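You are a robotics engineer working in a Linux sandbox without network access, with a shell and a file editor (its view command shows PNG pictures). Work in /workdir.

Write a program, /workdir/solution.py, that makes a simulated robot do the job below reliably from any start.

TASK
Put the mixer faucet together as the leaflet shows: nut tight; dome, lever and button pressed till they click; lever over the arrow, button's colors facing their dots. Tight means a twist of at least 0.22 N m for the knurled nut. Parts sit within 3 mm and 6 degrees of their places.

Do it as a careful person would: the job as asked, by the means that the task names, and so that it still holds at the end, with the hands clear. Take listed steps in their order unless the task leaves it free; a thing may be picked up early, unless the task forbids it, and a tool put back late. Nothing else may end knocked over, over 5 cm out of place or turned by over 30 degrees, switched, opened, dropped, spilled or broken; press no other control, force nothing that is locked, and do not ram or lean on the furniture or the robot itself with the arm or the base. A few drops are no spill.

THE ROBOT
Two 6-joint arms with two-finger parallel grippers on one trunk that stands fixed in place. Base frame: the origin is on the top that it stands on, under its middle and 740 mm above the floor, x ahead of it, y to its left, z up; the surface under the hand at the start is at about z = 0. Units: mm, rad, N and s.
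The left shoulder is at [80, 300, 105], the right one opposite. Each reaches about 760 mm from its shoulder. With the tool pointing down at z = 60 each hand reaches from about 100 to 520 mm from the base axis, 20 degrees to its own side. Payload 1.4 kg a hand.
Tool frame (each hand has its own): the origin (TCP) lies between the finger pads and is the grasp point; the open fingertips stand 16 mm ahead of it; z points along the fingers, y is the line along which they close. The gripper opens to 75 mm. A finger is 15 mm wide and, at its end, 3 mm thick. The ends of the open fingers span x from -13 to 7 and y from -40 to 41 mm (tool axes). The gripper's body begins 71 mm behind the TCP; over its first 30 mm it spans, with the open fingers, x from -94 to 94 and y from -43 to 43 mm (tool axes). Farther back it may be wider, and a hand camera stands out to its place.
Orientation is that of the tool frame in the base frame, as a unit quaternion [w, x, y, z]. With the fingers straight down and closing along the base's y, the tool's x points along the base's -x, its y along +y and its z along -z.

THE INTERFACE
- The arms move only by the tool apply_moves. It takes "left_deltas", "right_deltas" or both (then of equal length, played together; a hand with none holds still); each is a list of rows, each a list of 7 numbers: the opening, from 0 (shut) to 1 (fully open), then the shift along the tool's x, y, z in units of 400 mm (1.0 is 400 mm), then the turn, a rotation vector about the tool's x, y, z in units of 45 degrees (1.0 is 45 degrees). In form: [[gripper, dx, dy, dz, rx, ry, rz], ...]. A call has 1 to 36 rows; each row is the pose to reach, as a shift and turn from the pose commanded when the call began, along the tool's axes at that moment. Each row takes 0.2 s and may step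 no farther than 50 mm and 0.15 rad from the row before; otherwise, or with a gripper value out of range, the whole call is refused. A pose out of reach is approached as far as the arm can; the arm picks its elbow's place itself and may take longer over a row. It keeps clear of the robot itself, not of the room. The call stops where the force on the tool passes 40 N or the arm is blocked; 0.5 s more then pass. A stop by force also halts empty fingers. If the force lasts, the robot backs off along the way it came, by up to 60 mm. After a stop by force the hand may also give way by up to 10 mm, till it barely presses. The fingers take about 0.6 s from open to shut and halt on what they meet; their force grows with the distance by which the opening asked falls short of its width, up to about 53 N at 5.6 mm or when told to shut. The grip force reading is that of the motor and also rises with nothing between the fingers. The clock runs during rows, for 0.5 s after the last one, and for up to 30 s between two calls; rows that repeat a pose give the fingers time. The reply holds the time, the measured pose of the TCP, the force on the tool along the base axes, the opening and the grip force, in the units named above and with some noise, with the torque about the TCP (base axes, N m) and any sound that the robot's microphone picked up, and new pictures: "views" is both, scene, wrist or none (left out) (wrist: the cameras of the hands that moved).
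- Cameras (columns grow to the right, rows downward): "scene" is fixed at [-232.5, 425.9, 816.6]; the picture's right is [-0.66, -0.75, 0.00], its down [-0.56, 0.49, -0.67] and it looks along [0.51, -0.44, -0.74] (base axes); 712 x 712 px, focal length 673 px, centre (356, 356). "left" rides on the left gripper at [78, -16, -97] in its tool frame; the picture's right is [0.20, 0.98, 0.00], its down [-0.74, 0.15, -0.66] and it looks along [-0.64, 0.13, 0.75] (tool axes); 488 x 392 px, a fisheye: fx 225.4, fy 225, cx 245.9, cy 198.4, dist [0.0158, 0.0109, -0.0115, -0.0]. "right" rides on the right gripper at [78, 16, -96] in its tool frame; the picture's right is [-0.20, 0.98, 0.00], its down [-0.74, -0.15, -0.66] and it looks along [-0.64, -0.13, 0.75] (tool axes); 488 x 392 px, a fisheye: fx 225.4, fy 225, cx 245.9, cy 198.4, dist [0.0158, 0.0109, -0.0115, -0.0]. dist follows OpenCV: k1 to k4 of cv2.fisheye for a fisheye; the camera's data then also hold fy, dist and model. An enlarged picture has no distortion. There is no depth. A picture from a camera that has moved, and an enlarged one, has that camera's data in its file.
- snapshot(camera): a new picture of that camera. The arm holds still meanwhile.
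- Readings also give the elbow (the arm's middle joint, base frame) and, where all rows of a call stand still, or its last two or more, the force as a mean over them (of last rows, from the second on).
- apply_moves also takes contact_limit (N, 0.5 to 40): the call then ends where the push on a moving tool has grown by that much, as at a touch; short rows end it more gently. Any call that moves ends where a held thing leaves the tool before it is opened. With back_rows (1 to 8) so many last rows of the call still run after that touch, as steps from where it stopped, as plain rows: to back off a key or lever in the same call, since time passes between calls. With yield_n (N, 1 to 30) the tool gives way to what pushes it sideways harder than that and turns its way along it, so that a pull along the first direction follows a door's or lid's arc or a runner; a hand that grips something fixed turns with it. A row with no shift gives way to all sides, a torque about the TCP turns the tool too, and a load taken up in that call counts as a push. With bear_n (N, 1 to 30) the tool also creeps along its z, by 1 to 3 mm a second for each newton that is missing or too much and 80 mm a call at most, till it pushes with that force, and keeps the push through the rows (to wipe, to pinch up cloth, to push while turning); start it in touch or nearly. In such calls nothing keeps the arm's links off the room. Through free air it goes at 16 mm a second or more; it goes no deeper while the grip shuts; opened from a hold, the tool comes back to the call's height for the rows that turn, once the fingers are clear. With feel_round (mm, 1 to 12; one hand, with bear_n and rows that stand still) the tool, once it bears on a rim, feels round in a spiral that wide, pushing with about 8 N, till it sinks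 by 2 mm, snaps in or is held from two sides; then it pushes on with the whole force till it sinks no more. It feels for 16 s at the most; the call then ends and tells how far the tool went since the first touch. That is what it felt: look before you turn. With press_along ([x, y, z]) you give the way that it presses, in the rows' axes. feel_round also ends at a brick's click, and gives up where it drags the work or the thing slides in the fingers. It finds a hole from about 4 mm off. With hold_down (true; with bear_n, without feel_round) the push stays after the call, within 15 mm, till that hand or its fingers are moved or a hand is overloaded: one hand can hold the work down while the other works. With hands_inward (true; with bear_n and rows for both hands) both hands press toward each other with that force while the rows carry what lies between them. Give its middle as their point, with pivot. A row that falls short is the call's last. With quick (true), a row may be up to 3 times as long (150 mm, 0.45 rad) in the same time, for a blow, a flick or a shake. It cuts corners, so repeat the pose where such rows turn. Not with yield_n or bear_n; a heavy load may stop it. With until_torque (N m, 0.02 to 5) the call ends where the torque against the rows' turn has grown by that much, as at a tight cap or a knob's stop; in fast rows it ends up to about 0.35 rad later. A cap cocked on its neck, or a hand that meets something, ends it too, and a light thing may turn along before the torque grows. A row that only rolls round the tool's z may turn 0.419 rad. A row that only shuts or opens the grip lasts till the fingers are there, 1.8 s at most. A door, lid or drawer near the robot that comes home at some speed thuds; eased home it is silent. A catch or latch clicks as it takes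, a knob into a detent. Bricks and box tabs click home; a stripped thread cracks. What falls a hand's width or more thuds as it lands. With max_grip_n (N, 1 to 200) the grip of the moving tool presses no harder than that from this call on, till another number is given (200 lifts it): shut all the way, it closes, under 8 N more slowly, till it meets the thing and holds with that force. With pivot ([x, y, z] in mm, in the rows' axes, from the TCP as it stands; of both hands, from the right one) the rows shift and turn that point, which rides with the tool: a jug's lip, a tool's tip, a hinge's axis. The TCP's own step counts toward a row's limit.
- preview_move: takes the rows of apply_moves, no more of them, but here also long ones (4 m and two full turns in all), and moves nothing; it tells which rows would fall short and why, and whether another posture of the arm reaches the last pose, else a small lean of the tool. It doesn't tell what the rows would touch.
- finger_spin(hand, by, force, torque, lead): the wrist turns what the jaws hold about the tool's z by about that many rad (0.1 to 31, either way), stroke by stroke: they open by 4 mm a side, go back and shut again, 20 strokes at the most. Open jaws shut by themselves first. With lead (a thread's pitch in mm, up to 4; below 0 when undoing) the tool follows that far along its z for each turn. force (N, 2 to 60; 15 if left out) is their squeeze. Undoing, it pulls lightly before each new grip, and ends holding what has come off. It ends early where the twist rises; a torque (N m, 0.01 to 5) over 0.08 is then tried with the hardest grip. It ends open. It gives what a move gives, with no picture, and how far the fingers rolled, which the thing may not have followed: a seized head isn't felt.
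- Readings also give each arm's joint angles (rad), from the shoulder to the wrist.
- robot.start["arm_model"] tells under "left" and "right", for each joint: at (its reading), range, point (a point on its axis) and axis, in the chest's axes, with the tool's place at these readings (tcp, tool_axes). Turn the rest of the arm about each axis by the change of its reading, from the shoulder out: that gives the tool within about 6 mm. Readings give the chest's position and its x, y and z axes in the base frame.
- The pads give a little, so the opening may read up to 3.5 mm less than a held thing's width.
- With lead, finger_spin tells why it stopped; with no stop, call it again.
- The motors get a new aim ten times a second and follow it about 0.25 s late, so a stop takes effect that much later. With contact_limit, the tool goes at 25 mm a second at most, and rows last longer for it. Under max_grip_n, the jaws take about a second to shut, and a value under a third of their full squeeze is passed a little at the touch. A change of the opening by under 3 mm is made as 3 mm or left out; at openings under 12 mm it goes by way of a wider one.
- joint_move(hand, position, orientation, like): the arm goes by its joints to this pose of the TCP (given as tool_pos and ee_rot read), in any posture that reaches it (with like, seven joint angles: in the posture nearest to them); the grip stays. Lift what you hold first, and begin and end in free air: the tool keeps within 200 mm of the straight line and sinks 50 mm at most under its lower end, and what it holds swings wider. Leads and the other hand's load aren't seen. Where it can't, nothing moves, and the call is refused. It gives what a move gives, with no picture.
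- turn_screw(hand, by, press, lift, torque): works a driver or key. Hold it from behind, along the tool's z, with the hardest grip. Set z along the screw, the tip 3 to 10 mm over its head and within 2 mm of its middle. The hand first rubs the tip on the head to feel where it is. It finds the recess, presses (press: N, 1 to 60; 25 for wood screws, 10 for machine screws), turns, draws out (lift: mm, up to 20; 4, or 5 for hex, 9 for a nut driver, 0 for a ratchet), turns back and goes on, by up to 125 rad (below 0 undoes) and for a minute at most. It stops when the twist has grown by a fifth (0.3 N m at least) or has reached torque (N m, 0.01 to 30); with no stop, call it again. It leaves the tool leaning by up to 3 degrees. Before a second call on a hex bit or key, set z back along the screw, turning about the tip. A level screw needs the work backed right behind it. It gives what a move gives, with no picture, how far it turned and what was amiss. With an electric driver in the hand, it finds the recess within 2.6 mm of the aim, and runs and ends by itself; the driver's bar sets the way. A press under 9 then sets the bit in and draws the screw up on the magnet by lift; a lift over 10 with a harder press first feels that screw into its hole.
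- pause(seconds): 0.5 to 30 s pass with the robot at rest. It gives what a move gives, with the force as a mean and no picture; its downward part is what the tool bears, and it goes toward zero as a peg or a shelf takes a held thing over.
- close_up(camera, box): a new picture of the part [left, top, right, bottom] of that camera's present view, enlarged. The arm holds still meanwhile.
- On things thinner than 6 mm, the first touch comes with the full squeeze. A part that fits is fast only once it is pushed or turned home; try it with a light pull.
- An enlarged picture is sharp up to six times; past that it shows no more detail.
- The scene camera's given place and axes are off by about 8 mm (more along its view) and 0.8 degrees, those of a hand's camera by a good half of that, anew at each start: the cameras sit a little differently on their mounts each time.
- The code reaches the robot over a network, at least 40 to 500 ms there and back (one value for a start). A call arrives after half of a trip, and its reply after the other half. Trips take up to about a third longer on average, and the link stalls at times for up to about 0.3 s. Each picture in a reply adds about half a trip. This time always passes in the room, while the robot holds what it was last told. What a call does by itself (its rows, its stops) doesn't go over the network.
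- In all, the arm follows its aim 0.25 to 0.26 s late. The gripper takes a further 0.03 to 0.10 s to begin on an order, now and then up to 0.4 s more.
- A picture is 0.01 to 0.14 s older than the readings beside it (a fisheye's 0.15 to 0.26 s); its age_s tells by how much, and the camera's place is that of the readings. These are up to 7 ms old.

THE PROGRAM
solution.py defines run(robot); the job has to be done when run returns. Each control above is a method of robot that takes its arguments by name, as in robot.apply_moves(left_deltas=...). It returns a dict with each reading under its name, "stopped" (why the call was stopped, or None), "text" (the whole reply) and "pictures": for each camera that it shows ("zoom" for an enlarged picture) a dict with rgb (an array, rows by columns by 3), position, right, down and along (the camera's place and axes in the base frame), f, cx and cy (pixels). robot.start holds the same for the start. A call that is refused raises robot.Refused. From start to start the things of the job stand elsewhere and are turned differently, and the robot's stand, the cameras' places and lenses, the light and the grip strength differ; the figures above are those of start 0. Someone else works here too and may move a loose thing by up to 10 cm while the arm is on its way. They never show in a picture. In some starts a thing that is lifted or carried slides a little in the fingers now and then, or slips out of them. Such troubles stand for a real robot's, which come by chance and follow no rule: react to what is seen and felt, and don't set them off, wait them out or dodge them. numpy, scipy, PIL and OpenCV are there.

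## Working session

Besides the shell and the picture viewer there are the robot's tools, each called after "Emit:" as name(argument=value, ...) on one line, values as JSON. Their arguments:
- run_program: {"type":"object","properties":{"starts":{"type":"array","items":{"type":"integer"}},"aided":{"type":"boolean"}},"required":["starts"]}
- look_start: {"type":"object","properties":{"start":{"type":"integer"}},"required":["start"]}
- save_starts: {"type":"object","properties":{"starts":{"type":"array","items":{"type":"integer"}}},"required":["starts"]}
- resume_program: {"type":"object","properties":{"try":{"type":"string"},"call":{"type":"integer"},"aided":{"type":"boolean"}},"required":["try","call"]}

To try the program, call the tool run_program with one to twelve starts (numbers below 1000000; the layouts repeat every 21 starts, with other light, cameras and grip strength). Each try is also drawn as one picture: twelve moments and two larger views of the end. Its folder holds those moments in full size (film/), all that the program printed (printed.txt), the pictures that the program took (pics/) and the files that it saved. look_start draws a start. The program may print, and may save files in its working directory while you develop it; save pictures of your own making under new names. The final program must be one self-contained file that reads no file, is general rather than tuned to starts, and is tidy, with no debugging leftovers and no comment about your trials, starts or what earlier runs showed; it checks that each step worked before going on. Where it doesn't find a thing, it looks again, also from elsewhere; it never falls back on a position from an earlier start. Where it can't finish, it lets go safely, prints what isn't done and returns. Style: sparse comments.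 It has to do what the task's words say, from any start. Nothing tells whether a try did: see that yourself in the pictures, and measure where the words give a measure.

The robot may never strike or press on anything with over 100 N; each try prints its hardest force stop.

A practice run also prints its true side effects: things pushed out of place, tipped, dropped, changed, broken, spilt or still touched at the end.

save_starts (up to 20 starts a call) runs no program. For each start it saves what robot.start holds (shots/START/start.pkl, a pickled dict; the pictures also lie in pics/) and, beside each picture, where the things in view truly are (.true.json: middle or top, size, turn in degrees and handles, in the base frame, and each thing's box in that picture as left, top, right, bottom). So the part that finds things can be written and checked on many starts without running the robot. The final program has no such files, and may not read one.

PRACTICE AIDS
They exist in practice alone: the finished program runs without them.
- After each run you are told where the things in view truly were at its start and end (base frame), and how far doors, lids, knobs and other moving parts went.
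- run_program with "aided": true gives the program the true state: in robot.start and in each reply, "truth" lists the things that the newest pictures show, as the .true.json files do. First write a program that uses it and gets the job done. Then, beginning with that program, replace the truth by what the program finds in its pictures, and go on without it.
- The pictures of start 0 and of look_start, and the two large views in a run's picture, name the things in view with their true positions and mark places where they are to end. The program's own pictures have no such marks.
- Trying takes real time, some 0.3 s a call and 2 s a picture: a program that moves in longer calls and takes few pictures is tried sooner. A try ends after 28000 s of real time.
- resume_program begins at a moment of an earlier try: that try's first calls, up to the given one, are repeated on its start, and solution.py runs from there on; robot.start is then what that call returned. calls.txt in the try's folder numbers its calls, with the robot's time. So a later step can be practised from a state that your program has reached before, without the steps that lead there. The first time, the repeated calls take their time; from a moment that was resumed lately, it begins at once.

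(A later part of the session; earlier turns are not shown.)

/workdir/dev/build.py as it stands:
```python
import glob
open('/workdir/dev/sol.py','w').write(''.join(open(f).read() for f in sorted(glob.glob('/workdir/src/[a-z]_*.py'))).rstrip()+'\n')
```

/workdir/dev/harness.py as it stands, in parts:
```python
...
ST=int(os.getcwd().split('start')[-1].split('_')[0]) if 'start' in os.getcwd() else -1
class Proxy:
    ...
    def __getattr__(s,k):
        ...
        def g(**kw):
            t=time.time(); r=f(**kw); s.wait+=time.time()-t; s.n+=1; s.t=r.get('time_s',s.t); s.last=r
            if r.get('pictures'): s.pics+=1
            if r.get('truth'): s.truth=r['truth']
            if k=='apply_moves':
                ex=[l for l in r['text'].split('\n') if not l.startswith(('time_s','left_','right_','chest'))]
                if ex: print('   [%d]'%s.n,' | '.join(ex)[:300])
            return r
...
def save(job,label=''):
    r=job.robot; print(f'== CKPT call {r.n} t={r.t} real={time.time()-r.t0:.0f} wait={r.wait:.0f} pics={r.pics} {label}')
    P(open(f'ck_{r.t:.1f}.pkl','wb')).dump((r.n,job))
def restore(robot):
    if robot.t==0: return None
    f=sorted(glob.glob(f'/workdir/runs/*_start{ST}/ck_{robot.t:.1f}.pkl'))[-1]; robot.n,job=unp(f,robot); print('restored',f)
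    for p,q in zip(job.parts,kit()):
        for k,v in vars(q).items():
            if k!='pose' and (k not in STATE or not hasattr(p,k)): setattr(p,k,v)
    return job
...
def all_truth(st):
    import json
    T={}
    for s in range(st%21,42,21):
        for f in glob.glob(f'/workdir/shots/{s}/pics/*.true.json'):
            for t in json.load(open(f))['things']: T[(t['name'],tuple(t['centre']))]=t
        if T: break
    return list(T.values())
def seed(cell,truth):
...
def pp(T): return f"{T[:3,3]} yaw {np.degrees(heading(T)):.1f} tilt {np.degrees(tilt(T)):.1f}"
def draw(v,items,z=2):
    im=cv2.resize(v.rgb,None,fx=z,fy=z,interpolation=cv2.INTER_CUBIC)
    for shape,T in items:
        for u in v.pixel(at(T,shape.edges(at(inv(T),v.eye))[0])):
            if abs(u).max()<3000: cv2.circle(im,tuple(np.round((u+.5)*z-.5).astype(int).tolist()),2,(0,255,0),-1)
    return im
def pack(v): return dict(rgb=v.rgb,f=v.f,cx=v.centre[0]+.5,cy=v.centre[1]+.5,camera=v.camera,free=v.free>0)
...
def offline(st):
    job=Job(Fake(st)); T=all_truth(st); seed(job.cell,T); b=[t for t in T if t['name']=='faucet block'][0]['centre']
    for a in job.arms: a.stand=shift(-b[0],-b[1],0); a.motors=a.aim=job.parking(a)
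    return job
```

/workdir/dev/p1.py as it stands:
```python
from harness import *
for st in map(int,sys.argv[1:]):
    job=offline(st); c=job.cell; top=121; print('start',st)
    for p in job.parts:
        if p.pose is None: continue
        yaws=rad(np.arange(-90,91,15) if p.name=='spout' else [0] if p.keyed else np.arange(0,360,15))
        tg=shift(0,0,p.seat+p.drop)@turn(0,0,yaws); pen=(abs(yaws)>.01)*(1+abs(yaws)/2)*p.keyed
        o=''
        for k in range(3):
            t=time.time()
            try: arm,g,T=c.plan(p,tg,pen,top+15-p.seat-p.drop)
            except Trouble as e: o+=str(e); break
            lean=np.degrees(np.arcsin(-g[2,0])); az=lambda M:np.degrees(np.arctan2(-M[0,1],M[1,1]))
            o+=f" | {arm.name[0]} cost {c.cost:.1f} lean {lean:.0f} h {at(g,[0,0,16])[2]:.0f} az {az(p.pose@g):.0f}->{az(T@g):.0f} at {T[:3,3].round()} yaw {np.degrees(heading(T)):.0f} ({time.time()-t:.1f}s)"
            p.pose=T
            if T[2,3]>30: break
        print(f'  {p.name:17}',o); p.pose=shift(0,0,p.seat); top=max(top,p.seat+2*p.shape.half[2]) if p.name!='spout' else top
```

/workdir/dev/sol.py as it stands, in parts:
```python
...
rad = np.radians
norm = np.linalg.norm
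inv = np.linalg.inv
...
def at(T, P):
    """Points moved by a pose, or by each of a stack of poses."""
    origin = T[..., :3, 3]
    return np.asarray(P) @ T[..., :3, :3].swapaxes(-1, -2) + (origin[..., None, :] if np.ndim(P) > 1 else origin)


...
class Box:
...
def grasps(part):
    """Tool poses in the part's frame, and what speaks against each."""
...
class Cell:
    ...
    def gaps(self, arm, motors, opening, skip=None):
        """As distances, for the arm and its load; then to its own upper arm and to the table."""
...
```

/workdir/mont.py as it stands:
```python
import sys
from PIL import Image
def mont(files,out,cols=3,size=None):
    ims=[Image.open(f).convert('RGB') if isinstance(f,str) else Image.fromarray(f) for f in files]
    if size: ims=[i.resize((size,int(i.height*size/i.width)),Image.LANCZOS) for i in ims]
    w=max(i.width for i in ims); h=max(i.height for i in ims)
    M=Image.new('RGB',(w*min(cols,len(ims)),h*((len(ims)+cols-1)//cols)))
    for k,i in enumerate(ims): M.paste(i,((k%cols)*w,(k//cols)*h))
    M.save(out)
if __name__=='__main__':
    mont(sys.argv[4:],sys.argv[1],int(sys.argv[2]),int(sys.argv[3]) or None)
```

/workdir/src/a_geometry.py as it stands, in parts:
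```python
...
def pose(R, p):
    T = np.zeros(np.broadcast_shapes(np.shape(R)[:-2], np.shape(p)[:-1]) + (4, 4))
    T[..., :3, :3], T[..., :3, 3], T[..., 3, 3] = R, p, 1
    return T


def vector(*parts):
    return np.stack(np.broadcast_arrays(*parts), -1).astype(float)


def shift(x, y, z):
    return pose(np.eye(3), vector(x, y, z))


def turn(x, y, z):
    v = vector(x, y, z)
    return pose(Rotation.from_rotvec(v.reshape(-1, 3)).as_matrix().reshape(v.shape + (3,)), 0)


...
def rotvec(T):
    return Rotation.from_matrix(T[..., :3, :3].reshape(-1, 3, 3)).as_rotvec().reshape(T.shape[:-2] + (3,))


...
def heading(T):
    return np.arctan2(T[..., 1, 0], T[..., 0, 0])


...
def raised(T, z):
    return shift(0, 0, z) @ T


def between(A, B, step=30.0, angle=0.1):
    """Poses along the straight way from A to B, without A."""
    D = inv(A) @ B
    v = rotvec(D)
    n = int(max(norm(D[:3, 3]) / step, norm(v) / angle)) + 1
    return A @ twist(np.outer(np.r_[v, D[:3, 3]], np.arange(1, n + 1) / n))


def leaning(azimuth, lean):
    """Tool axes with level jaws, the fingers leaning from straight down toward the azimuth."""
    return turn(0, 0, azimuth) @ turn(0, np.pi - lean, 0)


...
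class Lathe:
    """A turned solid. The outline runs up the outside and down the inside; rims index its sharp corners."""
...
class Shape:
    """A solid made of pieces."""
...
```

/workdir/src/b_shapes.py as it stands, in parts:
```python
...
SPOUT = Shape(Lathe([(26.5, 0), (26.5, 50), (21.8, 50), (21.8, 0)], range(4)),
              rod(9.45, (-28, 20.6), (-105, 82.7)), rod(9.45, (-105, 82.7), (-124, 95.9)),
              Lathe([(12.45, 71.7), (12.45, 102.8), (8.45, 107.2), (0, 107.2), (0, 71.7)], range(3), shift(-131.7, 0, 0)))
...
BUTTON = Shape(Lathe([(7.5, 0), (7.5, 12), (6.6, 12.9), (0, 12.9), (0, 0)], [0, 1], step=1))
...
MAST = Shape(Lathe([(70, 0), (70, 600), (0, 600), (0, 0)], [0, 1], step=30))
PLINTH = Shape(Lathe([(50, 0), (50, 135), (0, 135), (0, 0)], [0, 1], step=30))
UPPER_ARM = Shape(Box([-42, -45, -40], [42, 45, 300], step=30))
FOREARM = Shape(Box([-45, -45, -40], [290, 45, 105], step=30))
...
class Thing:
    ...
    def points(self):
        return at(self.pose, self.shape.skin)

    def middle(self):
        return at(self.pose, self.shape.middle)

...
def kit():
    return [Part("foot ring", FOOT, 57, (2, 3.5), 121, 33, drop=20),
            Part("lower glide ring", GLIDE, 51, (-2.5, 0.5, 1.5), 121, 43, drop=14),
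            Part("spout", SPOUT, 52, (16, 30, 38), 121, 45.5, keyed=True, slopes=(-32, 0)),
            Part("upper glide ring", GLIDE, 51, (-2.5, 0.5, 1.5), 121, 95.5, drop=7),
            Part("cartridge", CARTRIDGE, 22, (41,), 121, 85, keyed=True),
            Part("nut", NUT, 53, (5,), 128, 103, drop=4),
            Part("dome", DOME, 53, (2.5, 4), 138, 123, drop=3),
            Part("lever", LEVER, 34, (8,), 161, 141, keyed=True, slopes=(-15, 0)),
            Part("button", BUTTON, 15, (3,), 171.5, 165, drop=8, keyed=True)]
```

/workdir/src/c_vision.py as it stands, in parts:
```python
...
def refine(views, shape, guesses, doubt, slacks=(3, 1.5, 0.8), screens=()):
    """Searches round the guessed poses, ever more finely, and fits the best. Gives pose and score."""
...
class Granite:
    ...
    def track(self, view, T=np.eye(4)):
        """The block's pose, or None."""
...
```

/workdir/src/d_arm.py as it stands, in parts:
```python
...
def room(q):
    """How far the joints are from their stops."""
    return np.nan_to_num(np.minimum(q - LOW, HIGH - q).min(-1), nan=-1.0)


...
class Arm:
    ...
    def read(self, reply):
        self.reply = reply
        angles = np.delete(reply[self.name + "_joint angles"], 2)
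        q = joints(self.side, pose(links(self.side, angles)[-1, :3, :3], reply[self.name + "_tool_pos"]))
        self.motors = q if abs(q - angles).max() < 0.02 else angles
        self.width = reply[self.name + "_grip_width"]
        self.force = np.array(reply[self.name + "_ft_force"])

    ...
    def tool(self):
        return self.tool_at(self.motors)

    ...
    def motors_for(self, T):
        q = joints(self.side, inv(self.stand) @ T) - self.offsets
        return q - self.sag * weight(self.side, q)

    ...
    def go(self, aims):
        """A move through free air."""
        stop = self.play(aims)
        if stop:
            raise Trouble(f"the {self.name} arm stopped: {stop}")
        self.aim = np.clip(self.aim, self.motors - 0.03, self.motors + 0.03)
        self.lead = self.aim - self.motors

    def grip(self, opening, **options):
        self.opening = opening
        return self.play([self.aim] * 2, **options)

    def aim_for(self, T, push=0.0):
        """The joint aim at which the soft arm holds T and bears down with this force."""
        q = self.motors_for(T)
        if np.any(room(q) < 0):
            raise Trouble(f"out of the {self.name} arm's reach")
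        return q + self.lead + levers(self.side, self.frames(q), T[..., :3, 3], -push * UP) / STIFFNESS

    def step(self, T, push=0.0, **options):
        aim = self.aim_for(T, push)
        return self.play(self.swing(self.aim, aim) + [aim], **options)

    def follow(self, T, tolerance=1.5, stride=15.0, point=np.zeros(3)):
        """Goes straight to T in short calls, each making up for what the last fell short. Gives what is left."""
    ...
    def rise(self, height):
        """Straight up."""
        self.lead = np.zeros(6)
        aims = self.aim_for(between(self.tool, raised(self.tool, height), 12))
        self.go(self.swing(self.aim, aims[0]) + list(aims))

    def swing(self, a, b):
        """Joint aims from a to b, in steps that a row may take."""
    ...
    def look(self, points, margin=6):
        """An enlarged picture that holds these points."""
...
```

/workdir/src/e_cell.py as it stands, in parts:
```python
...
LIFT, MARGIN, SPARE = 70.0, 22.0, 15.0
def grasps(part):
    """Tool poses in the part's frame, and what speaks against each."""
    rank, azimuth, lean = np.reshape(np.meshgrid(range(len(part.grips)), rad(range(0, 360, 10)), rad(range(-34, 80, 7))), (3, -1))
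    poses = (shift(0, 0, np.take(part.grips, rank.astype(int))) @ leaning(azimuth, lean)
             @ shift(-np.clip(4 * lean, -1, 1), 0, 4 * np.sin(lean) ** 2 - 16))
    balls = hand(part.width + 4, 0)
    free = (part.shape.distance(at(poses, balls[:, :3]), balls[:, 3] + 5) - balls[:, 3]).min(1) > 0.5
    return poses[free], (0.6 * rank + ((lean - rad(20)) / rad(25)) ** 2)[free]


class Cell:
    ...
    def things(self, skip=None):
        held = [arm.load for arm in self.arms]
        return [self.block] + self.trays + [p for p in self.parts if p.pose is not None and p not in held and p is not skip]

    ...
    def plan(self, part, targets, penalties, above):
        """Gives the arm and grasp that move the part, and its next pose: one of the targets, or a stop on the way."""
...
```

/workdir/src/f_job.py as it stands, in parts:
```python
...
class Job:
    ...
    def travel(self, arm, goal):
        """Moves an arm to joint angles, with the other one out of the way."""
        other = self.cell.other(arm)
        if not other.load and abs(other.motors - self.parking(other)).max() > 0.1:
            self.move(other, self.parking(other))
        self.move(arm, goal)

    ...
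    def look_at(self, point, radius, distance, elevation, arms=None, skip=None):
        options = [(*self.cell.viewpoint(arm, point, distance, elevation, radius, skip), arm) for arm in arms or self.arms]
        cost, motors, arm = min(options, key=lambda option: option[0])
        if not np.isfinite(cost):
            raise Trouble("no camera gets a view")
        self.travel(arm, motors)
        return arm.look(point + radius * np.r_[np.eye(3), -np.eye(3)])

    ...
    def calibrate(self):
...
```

View /workdir/pics/m.png

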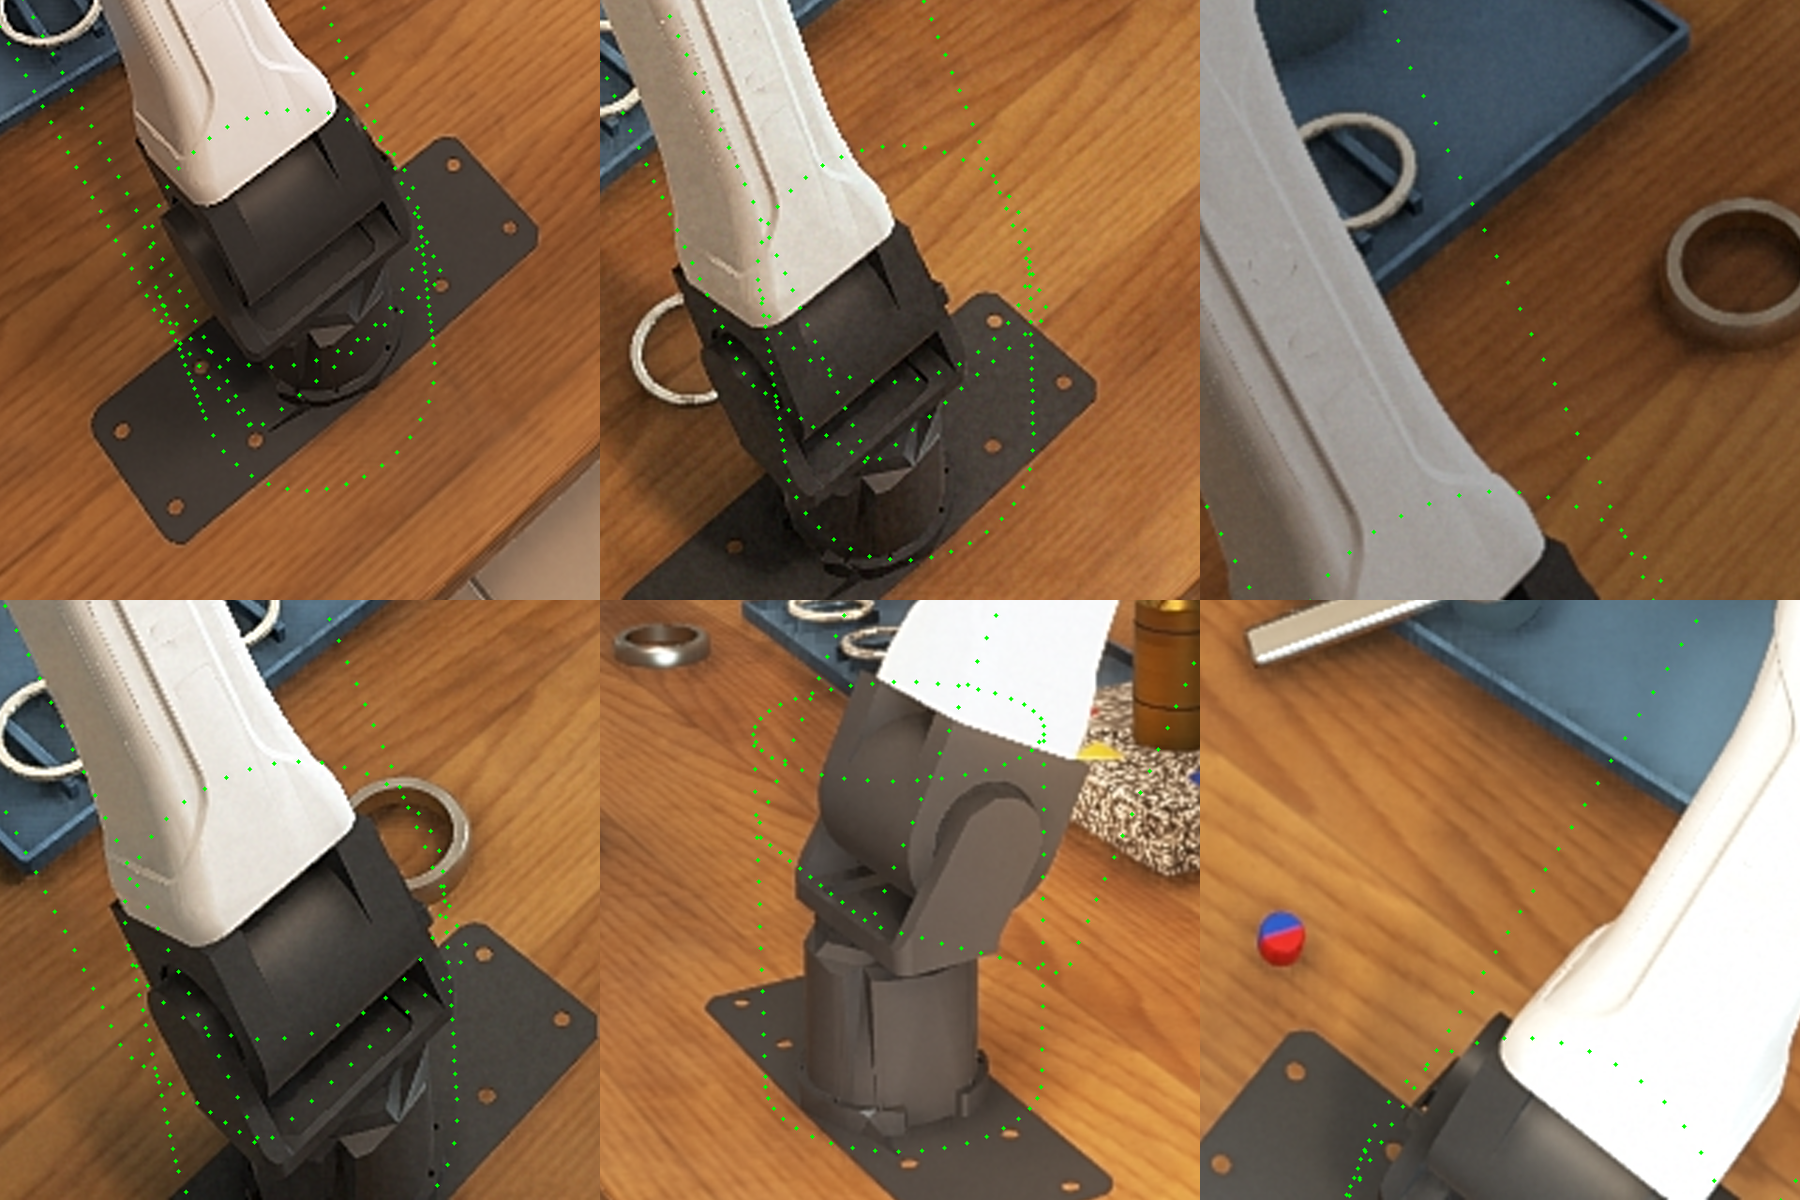

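```bash
cd /workdir; python3 - <<'E'
s=open('src/b_shapes.py').read()
s=s.replace("PLINTH = Shape(Lathe([(50, 0), (50, 135), (0, 135), (0, 0)], [0, 1], step=30))","PLINTH = Shape(Lathe([(38, 0), (38, 50), (50, 60), (50, 100), (0, 100), (0, 0)], [0, 3], step=30))")
s=s.replace("Box([-42, -45, -40], [42, 45, 300], step=30)","Box([-38, -45, -35], [38, 45, 300], step=30)")
s=s.replace("57, (2, 3.5)","57, (0,)").replace("(-2.5, 0.5, 1.5)","(-4, -0.5)").replace("(16, 30, 38)","(14, 27, 36)").replace("(41,)","(39,)").replace("53, (5,)","53, (4,)").replace("(2.5, 4)","(0.5,)").replace("34, (8,)","34, (7,)").replace("15, (3,)","15, (2,)")
open('src/b_shapes.py','w').write(s)
s=open('src/e_cell.py').read()
s=s.replace('''    poses = (shift(0, 0, np.take(part.grips, rank.astype(int))) @ leaning(azimuth, lean)
             @ shift(-np.clip(4 * lean, -1, 1), 0, 4 * np.sin(lean) ** 2 - 16))
''','''    corner = shift(8 * lean - 6.5 * np.sign(lean), 0, np.take(part.grips, rank.astype(int)))
    poses = turn(0, 0, azimuth) @ corner @ leaning(0, lean) @ shift(-6 * np.sign(lean), 0, -16)
''')
open('src/e_cell.py','w').write(s)
E
cat >> src/f_job.py <<'E'
    # ---- handling

    def sharpen(self, part, views, guess, doubt):
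        """The part's pose near the guess, and how well the views bear it out."""
        screens = [thing for thing in self.cell.things(part) if norm(thing.middle() - guess[:3, 3]) < 200]
        T, score = refine(views, part.shape, guess, doubt, screens=screens)
        if part.shape is BUTTON:
            return colour_turn(views, T), score
        return T if part.keyed else T @ turn(0, 0, -heading(inv(guess) @ T)), score

    def targets(self, part):
        """The poses in which a part may go on, what speaks against each, and the height from which it comes."""
        yaws = rad(range(-90, 91, 15) if part.shape is SPOUT else [0] if part.keyed else range(0, 360, 15))
        top = max(thing.points()[:, 2].max() for thing in [self.cell.block] + self.done if thing.shape is not SPOUT)
        lowest = part.seat + part.drop
        return shift(0, 0, lowest) @ turn(0, 0, yaws), (yaws != 0) * (1 + abs(yaws) / 2) * part.keyed, top + 18 - lowest

    def pick(self, arm, part, grasp):
        arm.opening = part.width + SPARE
        self.travel(arm, arm.motors_for(raised(part.pose @ grasp, LIFT)))
        view = arm.look(part.points(), 12)
        T, score = self.sharpen(part, [view], part.pose, [0.03, 0.03, 0.1, 4, 4, 2])
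        note("pre", part, view, T, score)
        part.pose = T
        miss = arm.follow(T @ grasp, point=[0, 0, 12])
        arm.grip(0)
        print("  grasp miss", miss, "width", arm.width, arm.force)
        arm.load, arm.hold = part, inv(arm.tool) @ T
        arm.rise(LIFT)

    def check_hold(self, arm, extra=np.zeros((0, 3))):
        part = arm.load
        guess = arm.tool @ arm.hold
        view = arm.look(np.r_[at(guess, part.shape.skin), extra], 8)
        T, score = self.sharpen(part, [view], guess, [0.06, 0.06, 0.06, 2.5, 2.5, 2.5])
        note("hand", part, view, T, score)
        print("   moved in hand", (inv(guess) @ T)[:3, 3], np.degrees(rotvec(inv(guess) @ T)))
        arm.hold = inv(arm.tool) @ T
        return view

    def release(self, arm, height):
        part = arm.load
        part.pose = arm.tool @ arm.hold
        arm.load = None
        arm.grip(arm.width + 12)
        arm.rise(height)
        return part


E
cat >> src/c_vision.py <<'E'
def colour_turn(views, T):
    """The button's pose, turned so that its red half lies toward its +y."""
    angles = rad(np.arange(0, 360, 3))
    spots = np.concatenate([vector(r * np.cos(angles), r * np.sin(angles), 12.9) for r in (3, 4, 5)])
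    for _ in range(2):
        colours = np.mean([view.colours(at(T, spots)) for view in views], 0)
        tint = (colours[:, 0] - colours[:, 2]) / (colours[:, 0] + colours[:, 2] + 20)
        red = np.clip((tint - np.mean(np.percentile(tint, [20, 80]))) * 8, -1, 1) @ spots
        T = T @ turn(0, 0, np.arctan2(red[1], red[0]) - np.pi / 2)
    return T


E
cat >> dev/harness.py <<'E'
def note(label,part,view,T,score):
    n=len(glob.glob('v_*.jpg')); print(f'  {label} #{n} {part.name}: {pp(T)} score {score:.2f}')
    cv2.imwrite(f'v_{n:03}_{label}.jpg',draw(view,[(part.shape,T)])[...,::-1]); pickle.dump((label,part.name,pack(view),T,score),open(f'v_{n:03}.pkl','wb'))
sol.note=note
E
cat > dev/x1.py <<'E'
from harness import *
def insert(job,arm,part,target,above):
    job.travel(arm,arm.motors_for(raised(target,above)@inv(arm.hold)))
    v=job.check_hold(arm,np.array([[-45,-40,33],[-45,40,33]])); B=job.granite.track(v); print('  block',None if B is None else (B[:3,3],np.degrees(rotvec(B)),at(B,[0,0,121])))
    goal=lambda z: raised(target,z-target[2,3])@inv(arm.hold); pt=arm.hold[:3,3]
    n=job.robot.n; m=arm.follow(goal(part.entry+3),0.6,10,pt); print('  settle',m,job.robot.n-n,'calls',pp(arm.tool@arm.hold),np.degrees(arm.lead))
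    save(job,'at entry '+part.name)
    zs=list(np.arange(part.entry-2,target[2,3],-8))+[target[2,3]]
    for z in zs:
        s=arm.step(goal(z)); print('   z',z,s,pp(arm.tool@arm.hold),arm.force)
    if not part.drop:
        for f in (5,10,15):
            s=arm.step(goal(z),f); print('   f',f,s,pp(arm.tool@arm.hold),arm.force)
        arm.step(goal(z))
    job.release(arm,raised(target,above)[2,3]-(arm.tool@arm.hold)[2,3])
    part.pose=raised(target,-part.drop)
    v=job.look_at(part.middle(),45,190,rad(35),[arm],part)
    T,sc=job.sharpen(part,[v],part.pose,[.03,.03,.05,1,1,4]); note('seat',part,v,T,sc); part.pose=T; job.done.append(part)
def run(robot):
    robot=Proxy(robot); job=restore(robot)
    if not job:
        job=Job(robot); job.calibrate(); seed(job.cell,all_truth(ST)); save(job,'calibrated')
    for part in job.parts[len(job.done):5]:
        tg,pen,above=job.targets(part)
        arm,g,T=job.cell.plan(part,tg,pen,above); print(part.name,arm.name,job.cell.cost,pp(T))
        job.pick(arm,part,g); insert(job,arm,part,T,above); save(job,'done '+part.name)
E
cd dev; python3 build.py; python3 p1.py 2 | head -6; printf "import sys; sys.path.insert(0,'/workdir/dev')\nfrom x1 import run\n" > ../solution.py
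```

```text
start 2
  foot ring          | r cost 1.3 lean 29 h 3 az 42->25 at [ 0.  0. 53.] yaw -15 (0.9s)
  lower glide ring   | l cost 1.2 lean 29 h -1 az 32->-60 at [ 0.  0. 57.] yaw -90 (1.7s)
  spout              | r cost 3.1 lean 29 h 39 az -8->-20 at [ 0.  0. 46.] yaw 0 (1.5s)
  upper glide ring  no hand can get hold of the upper glide ring
  cartridge          | r cost 3.9 lean 22 h 41 az -57->70 at [ 0.  0. 85.] yaw 0 (0.4s)
```

Emit:
run_program(starts=[0], aided=true)

```text
start 0: the program crashed; ended at 0 s after 0 calls; force stops 0; side effects: none; picture: runs/010_start0/film.png
truly, at the start (base frame, mm): foot ring middle [277.0, 218.0, 10.0], turned -98.0 degrees; glide ring middle [275.0, 394.0, 15.0], turned -94.0 degrees; glide ring middle [269.0, 307.0, 15.0], turned -94.0 degrees; swivel spout middle [354.0, 316.0, 57.0], turned 176.0 degrees; valve cartridge middle [352.0, -236.0, 42.0], turned -66.0 degrees; knurled nut middle [370.0, -310.0, 18.0], turned -92.0 degrees; dome cover middle [367.0, -398.0, 13.0], turned -92.0 degrees; faucet lever middle [253.0, -414.0, 11.0], turned 70.0 degrees; hot and cold button middle [299.0, -345.0, 11.0], turned -63.0 degrees; parts tray middle [311.0, 304.0, 37.0], turned -94.0 degrees; parts tray middle [328.0, -309.0, 11.0], turned -92.0 degrees; faucet block middle [315.0, -13.0, 61.0], turned -90.0 degrees; leaflet middle [572.0, -23.0, 133.0], turned -80.0 degrees
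truly, at the end (base frame, mm): foot ring middle [277.0, 218.0, 10.0], turned -98.0 degrees; glide ring middle [275.0, 394.0, 15.0], turned -94.0 degrees; glide ring middle [269.0, 307.0, 15.0], turned -94.0 degrees; swivel spout middle [354.0, 316.0, 57.0], turned 176.0 degrees; valve cartridge middle [352.0, -236.0, 42.0], turned -66.0 degrees; knurled nut middle [370.0, -310.0, 18.0], turned -92.0 degrees; dome cover middle [367.0, -398.0, 13.0], turned -92.0 degrees; faucet lever middle [253.0, -414.0, 11.0], turned 70.0 degrees; hot and cold button middle [299.0, -345.0, 11.0], turned -63.0 degrees; parts tray middle [311.0, 304.0, 37.0], turned -94.0 degrees; parts tray middle [328.0, -309.0, 11.0], turned -92.0 degrees; faucet block middle [315.0, -13.0, 61.0], turned -90.0 degrees; leaflet middle [572.0, -23.0, 133.0], turned -80.0 degrees
Traceback (most recent call last):
  File "/workdir/dev/x1.py", line 22, in run
    job=Job(robot); job.calibrate(); seed(job.cell,all_truth(ST)); save(job,'calibrated')
                    ~~~~~~~~~~~~~^^
  File "/workdir/dev/sol.py", line 1019, in calibrate
    arm.rise(60)
    ~~~~~~~~^^^^
  File "/workdir/dev/sol.py", line 751, in rise
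    aims = self.aim_for(between(self.tool, raised(self.tool, height), 12))
  File "/workdir/dev/sol.py", line 730, in aim_for
    raise Trouble(f"out of the {self.name} arm's reach")
sol.Trouble: out of the left arm's reach
```

```bash
cd /workdir; python3 - <<'E'
s=open('src/f_job.py').read()
s=s.replace("            arm.rise(60)\n","")
open('src/f_job.py','w').write(s)
s=open('src/d_arm.py').read()
s=s.replace('''        """Straight up."""
        self.lead = np.zeros(6)
        aims = self.aim_for(between(self.tool, raised(self.tool, height), 12))
        self.go(self.swing(self.aim, aims[0]) + list(aims))
''','''        """Straight up, as far as the arm reaches."""
        aims = self.motors_for(between(self.tool, raised(self.tool, height), 10))
        path = [self.aim]
        for aim in itertools.takewhile(lambda q: room(q) > 0, aims):
            path += self.swing(path[-1], aim)
        self.go(path)
''')
open('src/d_arm.py','w').write(s)
E
cd dev; python3 build.py; cat > p2.py <<'E'
from harness import *
job=offline(2); c=job.cell; p=job.parts[3]; G,d=grasps(p); print(pp(p.pose),len(G))
for arm in job.arms:
    tools=p.pose@G; m=arm.motors_for(raised(tools[:,None],np.array([0,12,35,70]))); ok=(room(m).min(1)>.06)&(at(G,[6,0,16])[:,2]>-1)&(at(G,[-6,0,16])[:,2]>-1); print(arm.name,ok.sum())
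    g=c.gaps(arm,m[ok],p.width+15,p).min(1); o=np.argsort(-g[:,1:].min(1))[:6]
    for i in o: print(np.degrees(np.arcsin(-G[ok][i][2,0])).round(),np.degrees(np.arctan2(-tools[ok][i][0,1],tools[ok][i][1,1])).round(),g[i].round())
E
python3 p2.py
```

```text
[-158.    468.99    0.75] yaw 65.0 tilt 0.0 1224
left 222
-34.0 55.0 [30. 30. 16. 30. 30. 30. 30. 30. 30. 30. 30. 30. 30. 30. 30. 30. 30. 30.  5.  8.]
-27.0 55.0 [30. 30. 16. 30. 30. 30. 30. 30. 30. 30. 30. 30. 30. 30. 30. 30. 30. 30.  2.  8.]
-13.0 55.0 [30. 30. 16. 30. 30. 30. 30. 30. 30. 30. 30. 30. 30. 30. 30. 30. 30. 30.  1.  8.]
-20.0 55.0 [30. 30. 16. 30. 30. 30. 30. 30. 30. 30. 30. 30. 30. 30. 30. 30. 30. 30.  1.  8.]
-13.0 45.0 [30. 30. 21. 30. 30. 30. 30. 30. 30. 30. 30. 30. 30. 30. 30. 30. 30. 30.  1.  8.]
-34.0 45.0 [30. 30. 20. 30. 30. 30. 30. 30. 21. 30. 30. 30. 30. 30. 30. 30. 30. 30.  1.  8.]
right 62
50.0 125.0 [30. 30. 30.  8. -1. 30.  0. 30.  2. 30. 30. 30. 30. 30. 30. 30. 30. 30. 30. -8.]
50.0 115.0 [ 30.  28.  30.   1. -11.  30.   2.  30.  24.  30.  30.  30.  30.  30.  30.  30.  30.  30.  30.  -8.]
50.0 105.0 [ 30.  19.  30.  -4. -20.  30.   6.  30.  30.  30.  30.  30.  30.  30.  30.  30.  30.  30.  30.  -8.]
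50.0 95.0 [ 30.   9.  30.  -5. -21.  30.  16.  30.  30.  30.  30.  30.  30.  30.  30.  30.  30.  30.  30.  -8.]
43.0 95.0 [ 30.   7.  30.  -6. -22.  30.   3.  30.  30.  30.  30.  30.  30.  30.  30.  30.  30.  30.  30.   8.]
43.0 105.0 [ 30.  16.  30.  -5. -25.  30.  -0.  30.  30.  30.  30.  30.  30.  30.  30.  30.  30.  30.  30.   8.]
```

Emit:
run_program(starts=[0], aided=true)

```text
start 0: the program ran to its end; ended at 359 s after 219 calls; force stops 0; side effects: none; picture: runs/011_start0/film.png
truly, at the start (base frame, mm): foot ring middle [277.0, 218.0, 10.0], turned -98.0 degrees; glide ring middle [275.0, 394.0, 15.0], turned -94.0 degrees; glide ring middle [269.0, 307.0, 15.0], turned -94.0 degrees; swivel spout middle [354.0, 316.0, 57.0], turned 176.0 degrees; valve cartridge middle [352.0, -236.0, 42.0], turned -66.0 degrees; knurled nut middle [370.0, -310.0, 18.0], turned -92.0 degrees; dome cover middle [367.0, -398.0, 13.0], turned -92.0 degrees; faucet lever middle [253.0, -414.0, 11.0], turned 70.0 degrees; hot and cold button middle [299.0, -345.0, 11.0], turned -63.0 degrees; parts tray middle [311.0, 304.0, 37.0], turned -94.0 degrees; parts tray middle [328.0, -309.0, 11.0], turned -92.0 degrees; faucet block middle [315.0, -13.0, 61.0], turned -90.0 degrees; leaflet middle [572.0, -23.0, 133.0], turned -80.0 degrees
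truly, at the end (base frame, mm): foot ring middle [315.0, -13.0, 39.0], turned -105.0 degrees; glide ring middle [239.0, 98.0, 2.0], turned -88.0 degrees; glide ring middle [315.0, -13.0, 46.0], turned 179.0 degrees; swivel spout middle [233.0, 102.0, 24.0], turned 101.0 degrees; valve cartridge middle [314.0, -13.0, 131.0], turned -110.0 degrees; knurled nut middle [370.0, -310.0, 18.0], turned -92.0 degrees; dome cover middle [367.0, -398.0, 13.0], turned -92.0 degrees; faucet lever middle [253.0, -414.0, 11.0], turned 70.0 degrees; hot and cold button middle [299.0, -345.0, 11.0], turned -63.0 degrees; faucet block middle [315.0, -13.0, 61.0], turned -90.0 degrees; parts tray middle [328.0, -309.0, 11.0], turned -92.0 degrees; leaflet middle [572.0, -23.0, 133.0], turned -80.0 degrees; parts tray middle [311.0, 304.0, 37.0], turned -94.0 degrees
e tool's z of: [1.745, -2.443]
   [198] left joints allow a turn about the tool's z of: [1.745, -2.443]
   [199] left joints allow a turn about the tool's z of: [1.745, -2.443]
   [200] left joints allow a turn about the tool's z of: [1.745, -2.443]
   [201] left joints allow a turn about the tool's z of: [1.745, -2.443]
   [202] left joints allow a turn about the tool's z of: [1.745, -2.443]
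   [203] left joints allow a turn about the tool's z of: [1.745, -2.443]
   [204] left joints allow a turn about the tool's z of: [1.745, -2.443]
   [205] left joints allow a turn about the tool's z of: [1.745, -2.443]
  settle [0.11 0.06 0.8 ] 9 calls [ -0.11  -0.06 123.2 ] yaw 0.1 tilt 0.5 [-0.14 -0.71  0.14 -1.35 -0.7   0.47]
== CKPT call 205 t=343.3 real=448 wait=400 pics=36 at entry cartridge
   [206] left joints allow a turn about the tool's z of: [1.745, -2.443]
   z 119.0 None [  1.56  -1.42 120.92] yaw 0.2 tilt 0.0 [ 1.2 -1.  -0.2]
   [207] left joints allow a turn about the tool's z of: [1.745, -2.443]
   z 111.0 None [  0.88  -1.23 113.08] yaw -0.0 tilt 0.3 [-0.3 -1.7 -0.3]
   [208] left joints allow a turn about the tool's z of: [1.745, -2.443]
   z 103.0 None [  0.59  -1.05 104.85] yaw 0.1 tilt 0.4 [ 0.  -1.9 -0.2]
   [209] left joints allow a turn about the tool's z of: [1.745, -2.443]
   z 95.0 None [ 0.11 -0.82 97.25] yaw 0.0 tilt 0.3 [ 0.5 -1.2  1.3]
   [210] left joints allow a turn about the tool's z of: [1.745, -2.443]
   z 87.0 None [-0.09 -1.41 92.17] yaw 0.0 tilt 0.3 [1.  0.5 2.4]
   [211] left joints allow a turn about the tool's z of: [1.745, -2.443]
   z 85.0 None [ 0.19 -1.4  92.16] yaw 0.0 tilt 0.4 [0.3 0.1 3.9]
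   [212] left joints allow a turn about the tool's z of: [1.745, -2.443]
   f 5 None [ 0.52 -0.81 91.24] yaw 0.3 tilt 0.7 [0.  0.  6.2]
   [213] left joints allow a turn about the tool's z of: [1.745, -2.443]
   f 10 None [ 0.19  0.08 90.09] yaw 0.4 tilt 0.5 [ 0.2  0.5 11.3]
   [214] left joints allow a turn about the tool's z of: [1.745, -2.443]
   f 15 None [-1.05  0.95 87.46] yaw 0.5 tilt 0.7 [ 1.1 -0.8 12.9]
   [215] left joints allow a turn about the tool's z of: [1.745, -2.443]
   [216] left joints allow a turn about the tool's z of: [1.745, -2.443]
   [217] left joints allow a turn about the tool's z of: [1.745, -2.443]
   [218] left joints allow a turn about the tool's z of: [1.745, -2.443]
  seat #14 cartridge: [ 0.83 -0.61 91.48] yaw 1.3 tilt 1.1 score 0.45
== CKPT call 219 t=358.7 real=473 wait=424 pics=37 done cartridge
```

```bash
cd /workdir; grep -v "joints allow a turn about the tool's z of: \[[-0-9., ]*\]$" runs/011_start0/printed.txt | cut -c1-220; sed -i "s/if not l.startswith(('time_s','left_','right_','chest'))/if not l.startswith(('time_s','left_','right_','chest')) and 'joints allow' not in l/" dev/harness.py; python3 mont.py pics/m.png 5 400 runs/011_start0/v_*.jpg
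```

```text
left arm calibrated to 0.4 mm
right arm calibrated to 0.4 mm
== CKPT call 46 t=97.5 real=103 wait=87 pics=22 calibrated
foot ring right 1.0515674174877678 [ 0.  0. 53.] yaw -15.0 tilt 0.0
  pre #0 foot ring: [-36.42 230.94   3.34] yaw -8.0 tilt 0.2 score 0.80
  grasp miss [-0.52  0.82  0.52] width 56.6 [-0.4  0.   1.3]
  hand #1 foot ring: [ -1.93  -0.12 135.18] yaw -15.1 tilt 1.5 score 0.78
   moved in hand [-0.38  0.02  0.02] [-0.31  0.18  0.  ]
  block (array([ 0.94, -0.04, -0.24]), array([ 0.11,  0.03, -0.14]), array([  1.02,  -0.26, 120.76]))
  settle [-0.24  0.34  0.61] 2 calls [  0.24  -0.34 123.39] yaw -15.0 tilt 0.3 [-0.16 -0.83  0.43 -0.8  -0.28 -0.31]
== CKPT call 61 t=137.2 real=147 wait=127 pics=24 at entry foot ring
   z 119.0 None [ -0.29  -0.78 119.53] yaw -15.0 tilt 0.2 [0.9 0.9 1.6]
   z 111.0 None [ -0.01  -1.22 110.81] yaw -15.0 tilt 0.1 [ 1.1  0.8 -0.7]
   z 103.0 None [  0.06  -1.04 103.19] yaw -15.0 tilt 0.3 [0.4 0.5 0.2]
   z 95.0 None [-0.46 -0.85 96.27] yaw -15.0 tilt 0.4 [-0.3  0.5 -0.8]
   z 87.0 None [-0.01 -0.81 90.37] yaw -15.1 tilt 0.5 [-0.2  0.6  1. ]
   z 79.0 None [-1.22 -0.35 82.84] yaw -14.8 tilt 0.6 [0.8 0.9 0.5]
   z 71.0 None [-0.58 -0.47 77.95] yaw -14.9 tilt 0.8 [0.2 1.  1.1]
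   z 63.0 None [-0.9  -0.36 69.18] yaw -14.9 tilt 0.7 [-0.1  0.4  1.2]
   z 55.0 None [-0.59 -0.5  61.95] yaw -14.9 tilt 0.6 [-0.7 -0.5  1. ]
   z 53.0 None [-0.57 -0.53 59.96] yaw -14.9 tilt 0.6 [ 0.1 -0.3  0.7]
  seat #2 foot ring: [-0.37  0.71 34.  ] yaw -15.0 tilt 0.5 score 0.66
== CKPT call 75 t=153.1 real=175 wait=153 pics=25 done foot ring
lower glide ring left 5.860830049099643 [-35. 135.   0.] yaw 0.0 tilt 0.0
  pre #3 lower glide ring: [-39.85 408.4   14.07] yaw -4.0 tilt 0.4 score 0.84
  grasp miss [-0.03  0.11 -0.67] width 49.0 [ 1.1 -0.4  2.2]
  hand #4 lower glide ring: [-34.42 135.25  83.49] yaw -0.2 tilt 1.5 score 0.61
   moved in hand [-0.89 -0.09  0.38] [ 0.52  1.05 -0.01]
  block (array([-0.58,  0.72, -0.63]), array([ 0.08, -0.05, -0.01]), array([ -0.69,   0.55, 120.37]))
  settle [ 0.46  0.2  -0.22] 7 calls [-35.46 134.8  124.22] yaw -0.0 tilt 0.2 [ 0.   -0.3  -0.57  0.26  0.49 -0.43]
== CKPT call 94 t=191.8 real=233 wait=203 pics=27 at entry lower glide ring
   z 119.0 None [-33.3  134.26 124.87] yaw -0.0 tilt 0.6 [-1.3  0.1  0.5]
   z 111.0 None [-33.79 134.5  116.35] yaw -0.0 tilt 0.5 [ 0.2 -0.4  0.5]
   z 103.0 None [-33.64 134.8  109.15] yaw -0.1 tilt 0.5 [-0.7  0.5 -0.2]
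   z 95.0 None [-33.56 134.54 101.98] yaw -0.1 tilt 0.7 [ 0.1 -1.7  0.4]
   z 87.0 None [-33.39 134.6   95.1 ] yaw -0.1 tilt 0.9 [-0.1 -1.2  0.3]
   z 79.0 None [-32.82 133.87  88.43] yaw -0.3 tilt 1.0 [ 0.  -0.4  1.1]
   z 71.0 None [-32.49 133.73  80.63] yaw -0.2 tilt 0.8 [ 0.5 -0.7  1.5]
   z 63.0 None [-33.22 134.22  71.96] yaw -0.2 tilt 0.9 [-0.8 -0.6  1.3]
   z 55.0 None [-31.87 132.92  63.8 ] yaw -0.2 tilt 0.9 [-0.1  0.3  1.2]
   z 47.0 None [-31.55 133.49  55.87] yaw -0.2 tilt 1.1 [-1.  -0.2  1.5]
   z 39.0 None [-32.13 133.1   47.01] yaw -0.3 tilt 1.0 [0.  0.3 1.6]
   z 31.0 None [-32.04 133.01  38.57] yaw -0.2 tilt 1.0 [ 0.1 -0.2  1.4]
   z 23.0 None [-31.77 133.01  30.14] yaw -0.2 tilt 0.9 [0.3 0.6 1.7]
   z 15.0 None [-31.77 132.99  21.43] yaw -0.2 tilt 1.0 [-0.2  0.5  1.3]
   z 7.0 None [-31.58 132.95  13.92] yaw -0.2 tilt 1.1 [ 0.  -0.3  1.9]
   z 0.0 None [-31.53 132.62   6.69] yaw -0.3 tilt 0.9 [-1.   0.3  1.3]
  seat #5 lower glide ring: [-34.52 133.78   2.94] yaw 0.0 tilt 1.5 score 0.52
== CKPT call 114 t=213.7 real=264 wait=233 pics=28 done lower glide ring
spout left 2.2783017256203073 [ 0.   0.  45.5] yaw -30.0 tilt 0.0
  pre #6 spout: [ 33.87 270.47   3.82] yaw -94.0 tilt 0.3 score 0.78
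  grasp miss [ 1.43 -0.05  0.69] width 52.3 [-0.2 -0.3  4.4]
  hand #7 spout: [ -4.8    3.82 133.31] yaw -30.0 tilt 2.5 score 0.76
   moved in hand [-1.47 -1.99  1.29] [-1.94 -0.1   0.27]
  block (array([0.08, 0.01, 0.04]), array([ 0.06, -0.09,  0.02]), array([ -0.1 ,  -0.12, 121.04]))
  settle [ 0.89 -0.65 -0.24] 10 calls [ -0.89   0.65 124.24] yaw -30.0 tilt 0.3 [-0.05 -0.5  -0.61 -0.38  0.07 -0.35]
== CKPT call 135 t=249.2 real=316 wait=277 pics=30 at entry spout
   z 119.0 None [  0.76  -2.96 124.61] yaw -30.1 tilt 0.5 [ 0.  -0.1 -1.9]
   z 111.0 None [  1.03  -2.51 120.92] yaw -30.0 tilt 1.1 [-0.1 -1.4  3.5]
   z 103.0 None [  0.91  -2.62 120.84] yaw -30.1 tilt 1.7 [ 0.3 -0.2  7.3]
   z 95.0 None [  1.08  -2.87 120.58] yaw -30.1 tilt 2.9 [-2.   1.9  8.7]
   z 87.0 None [  2.34  -2.96 119.63] yaw -30.2 tilt 3.9 [-1.5  1.2 10. ]
   z 79.0 None [  2.51  -3.32 118.95] yaw -30.1 tilt 4.5 [-4.   1.  14.1]
   z 71.0 None [  2.82  -3.67 118.61] yaw -30.4 tilt 5.5 [-4.5  2.  16.4]
   z 63.0 None [ 11.16  -8.69 118.45] yaw -30.4 tilt 7.8 [-4.7  2.4 16.1]
   z 55.0 None [ 17.2  -11.85 116.56] yaw -30.0 tilt 9.4 [-4.2  2.5 18. ]
   z 47.0 None [ 23.04 -15.2  115.02] yaw -29.8 tilt 11.2 [-3.2  2.6 18.1]
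   z 45.5 None [ 23.19 -15.35 115.03] yaw -29.9 tilt 11.3 [-4.5  2.3 19.8]
   f 5 None [ 23.29 -15.37 111.59] yaw -30.0 tilt 10.9 [-4.   2.4 22. ]
   f 10 None [ 22.74 -13.94 107.35] yaw -30.2 tilt 10.4 [-3.2  3.  24.9]
   f 15 None [ 23.81 -13.82 104.77] yaw -30.4 tilt 10.4 [-3.   3.8 27.4]
  seat #8 spout: [-1.11 -4.7  41.53] yaw -37.6 tilt 3.1 score 0.29
== CKPT call 154 t=269.8 real=351 wait=311 pics=31 done spout
upper glide ring left 0.9716114532284794 [  0.    0.  102.5] yaw -90.0 tilt 0.0
  pre #9 upper glide ring: [-46.26 321.92  13.19] yaw -4.0 tilt 0.5 score 0.89
  grasp miss [0.54 0.36 0.38] width 49.2 [ 0.4 -1.4  1.9]
  hand #10 upper glide ring: [  0.27   1.14 139.45] yaw -89.3 tilt 2.1 score 0.56
   moved in hand [ 1.27 -0.91 -0.45] [-2.35  0.08 -0.  ]
  block (array([-1.18,  0.12, -0.64]), array([ 0.06,  0.11, -0.14]), array([ -0.95,  -0.01, 120.36]))
  settle [ 0.87 -0.74  0.3 ] 10 calls [ -0.87   0.74 123.7 ] yaw -90.1 tilt 0.1 [ 0.16  0.17  0.22 -0.35 -0.06  0.18]
== CKPT call 175 t=304.0 real=397 wait=352 pics=33 at entry upper glide ring
   z 119.0 None [  0.1   -1.37 121.6 ] yaw -90.2 tilt 0.4 [0.1 0.3 0.3]
   z 111.0 None [ -0.62  -0.79 112.77] yaw -90.1 tilt 0.1 [-1.   1.1 -0.8]
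   z 103.0 None [ -0.48  -0.69 106.38] yaw -90.1 tilt 0.1 [ 0.5 -0.1  0. ]
   z 102.5 None [ -0.48  -0.59 106.28] yaw -90.1 tilt 0.1 [ 0.  -0.4  0.7]
  seat #11 upper glide ring: [  1.99  -1.2  107.7 ] yaw -90.0 tilt 4.5 score 0.37
== CKPT call 183 t=313.4 real=410 wait=364 pics=34 done upper glide ring
cartridge left 4.824028635855944 [ 0.  0. 85.] yaw 0.0 tilt 0.0
  pre #12 cartridge: [  37.86 -221.46    2.41] yaw 24.5 tilt 0.4 score 0.84
  grasp miss [ 0.8  -0.53  1.73] width 20.4 [ 1.1 -3.1  0.4]
  hand #13 cartridge: [ -0.12  -9.17 135.15] yaw 0.2 tilt 4.1 score 0.58
   moved in hand [  0.5  -11.06   3.83] [-0.49  2.8  -0.48]
  block (array([ 0.42,  0.92, -0.24]), array([0.01, 0.03, 0.15]), array([  0.48,   0.89, 120.76]))
  settle [0.11 0.06 0.8 ] 9 calls [ -0.11  -0.06 123.2 ] yaw 0.1 tilt 0.5 [-0.14 -0.71  0.14 -1.35 -0.7   0.47]
== CKPT call 205 t=343.3 real=448 wait=400 pics=36 at entry cartridge
   z 119.0 None [  1.56  -1.42 120.92] yaw 0.2 tilt 0.0 [ 1.2 -1.  -0.2]
   z 111.0 None [  0.88  -1.23 113.08] yaw -0.0 tilt 0.3 [-0.3 -1.7 -0.3]
   z 103.0 None [  0.59  -1.05 104.85] yaw 0.1 tilt 0.4 [ 0.  -1.9 -0.2]
   z 95.0 None [ 0.11 -0.82 97.25] yaw 0.0 tilt 0.3 [ 0.5 -1.2  1.3]
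   z 87.0 None [-0.09 -1.41 92.17] yaw 0.0 tilt 0.3 [1.  0.5 2.4]
   z 85.0 None [ 0.19 -1.4  92.16] yaw 0.0 tilt 0.4 [0.3 0.1 3.9]
   f 5 None [ 0.52 -0.81 91.24] yaw 0.3 tilt 0.7 [0.  0.  6.2]
   f 10 None [ 0.19  0.08 90.09] yaw 0.4 tilt 0.5 [ 0.2  0.5 11.3]
   f 15 None [-1.05  0.95 87.46] yaw 0.5 tilt 0.7 [ 1.1 -0.8 12.9]
  seat #14 cartridge: [ 0.83 -0.61 91.48] yaw 1.3 tilt 1.1 score 0.45
== CKPT call 219 t=358.7 real=473 wait=424 pics=37 done cartridge
```

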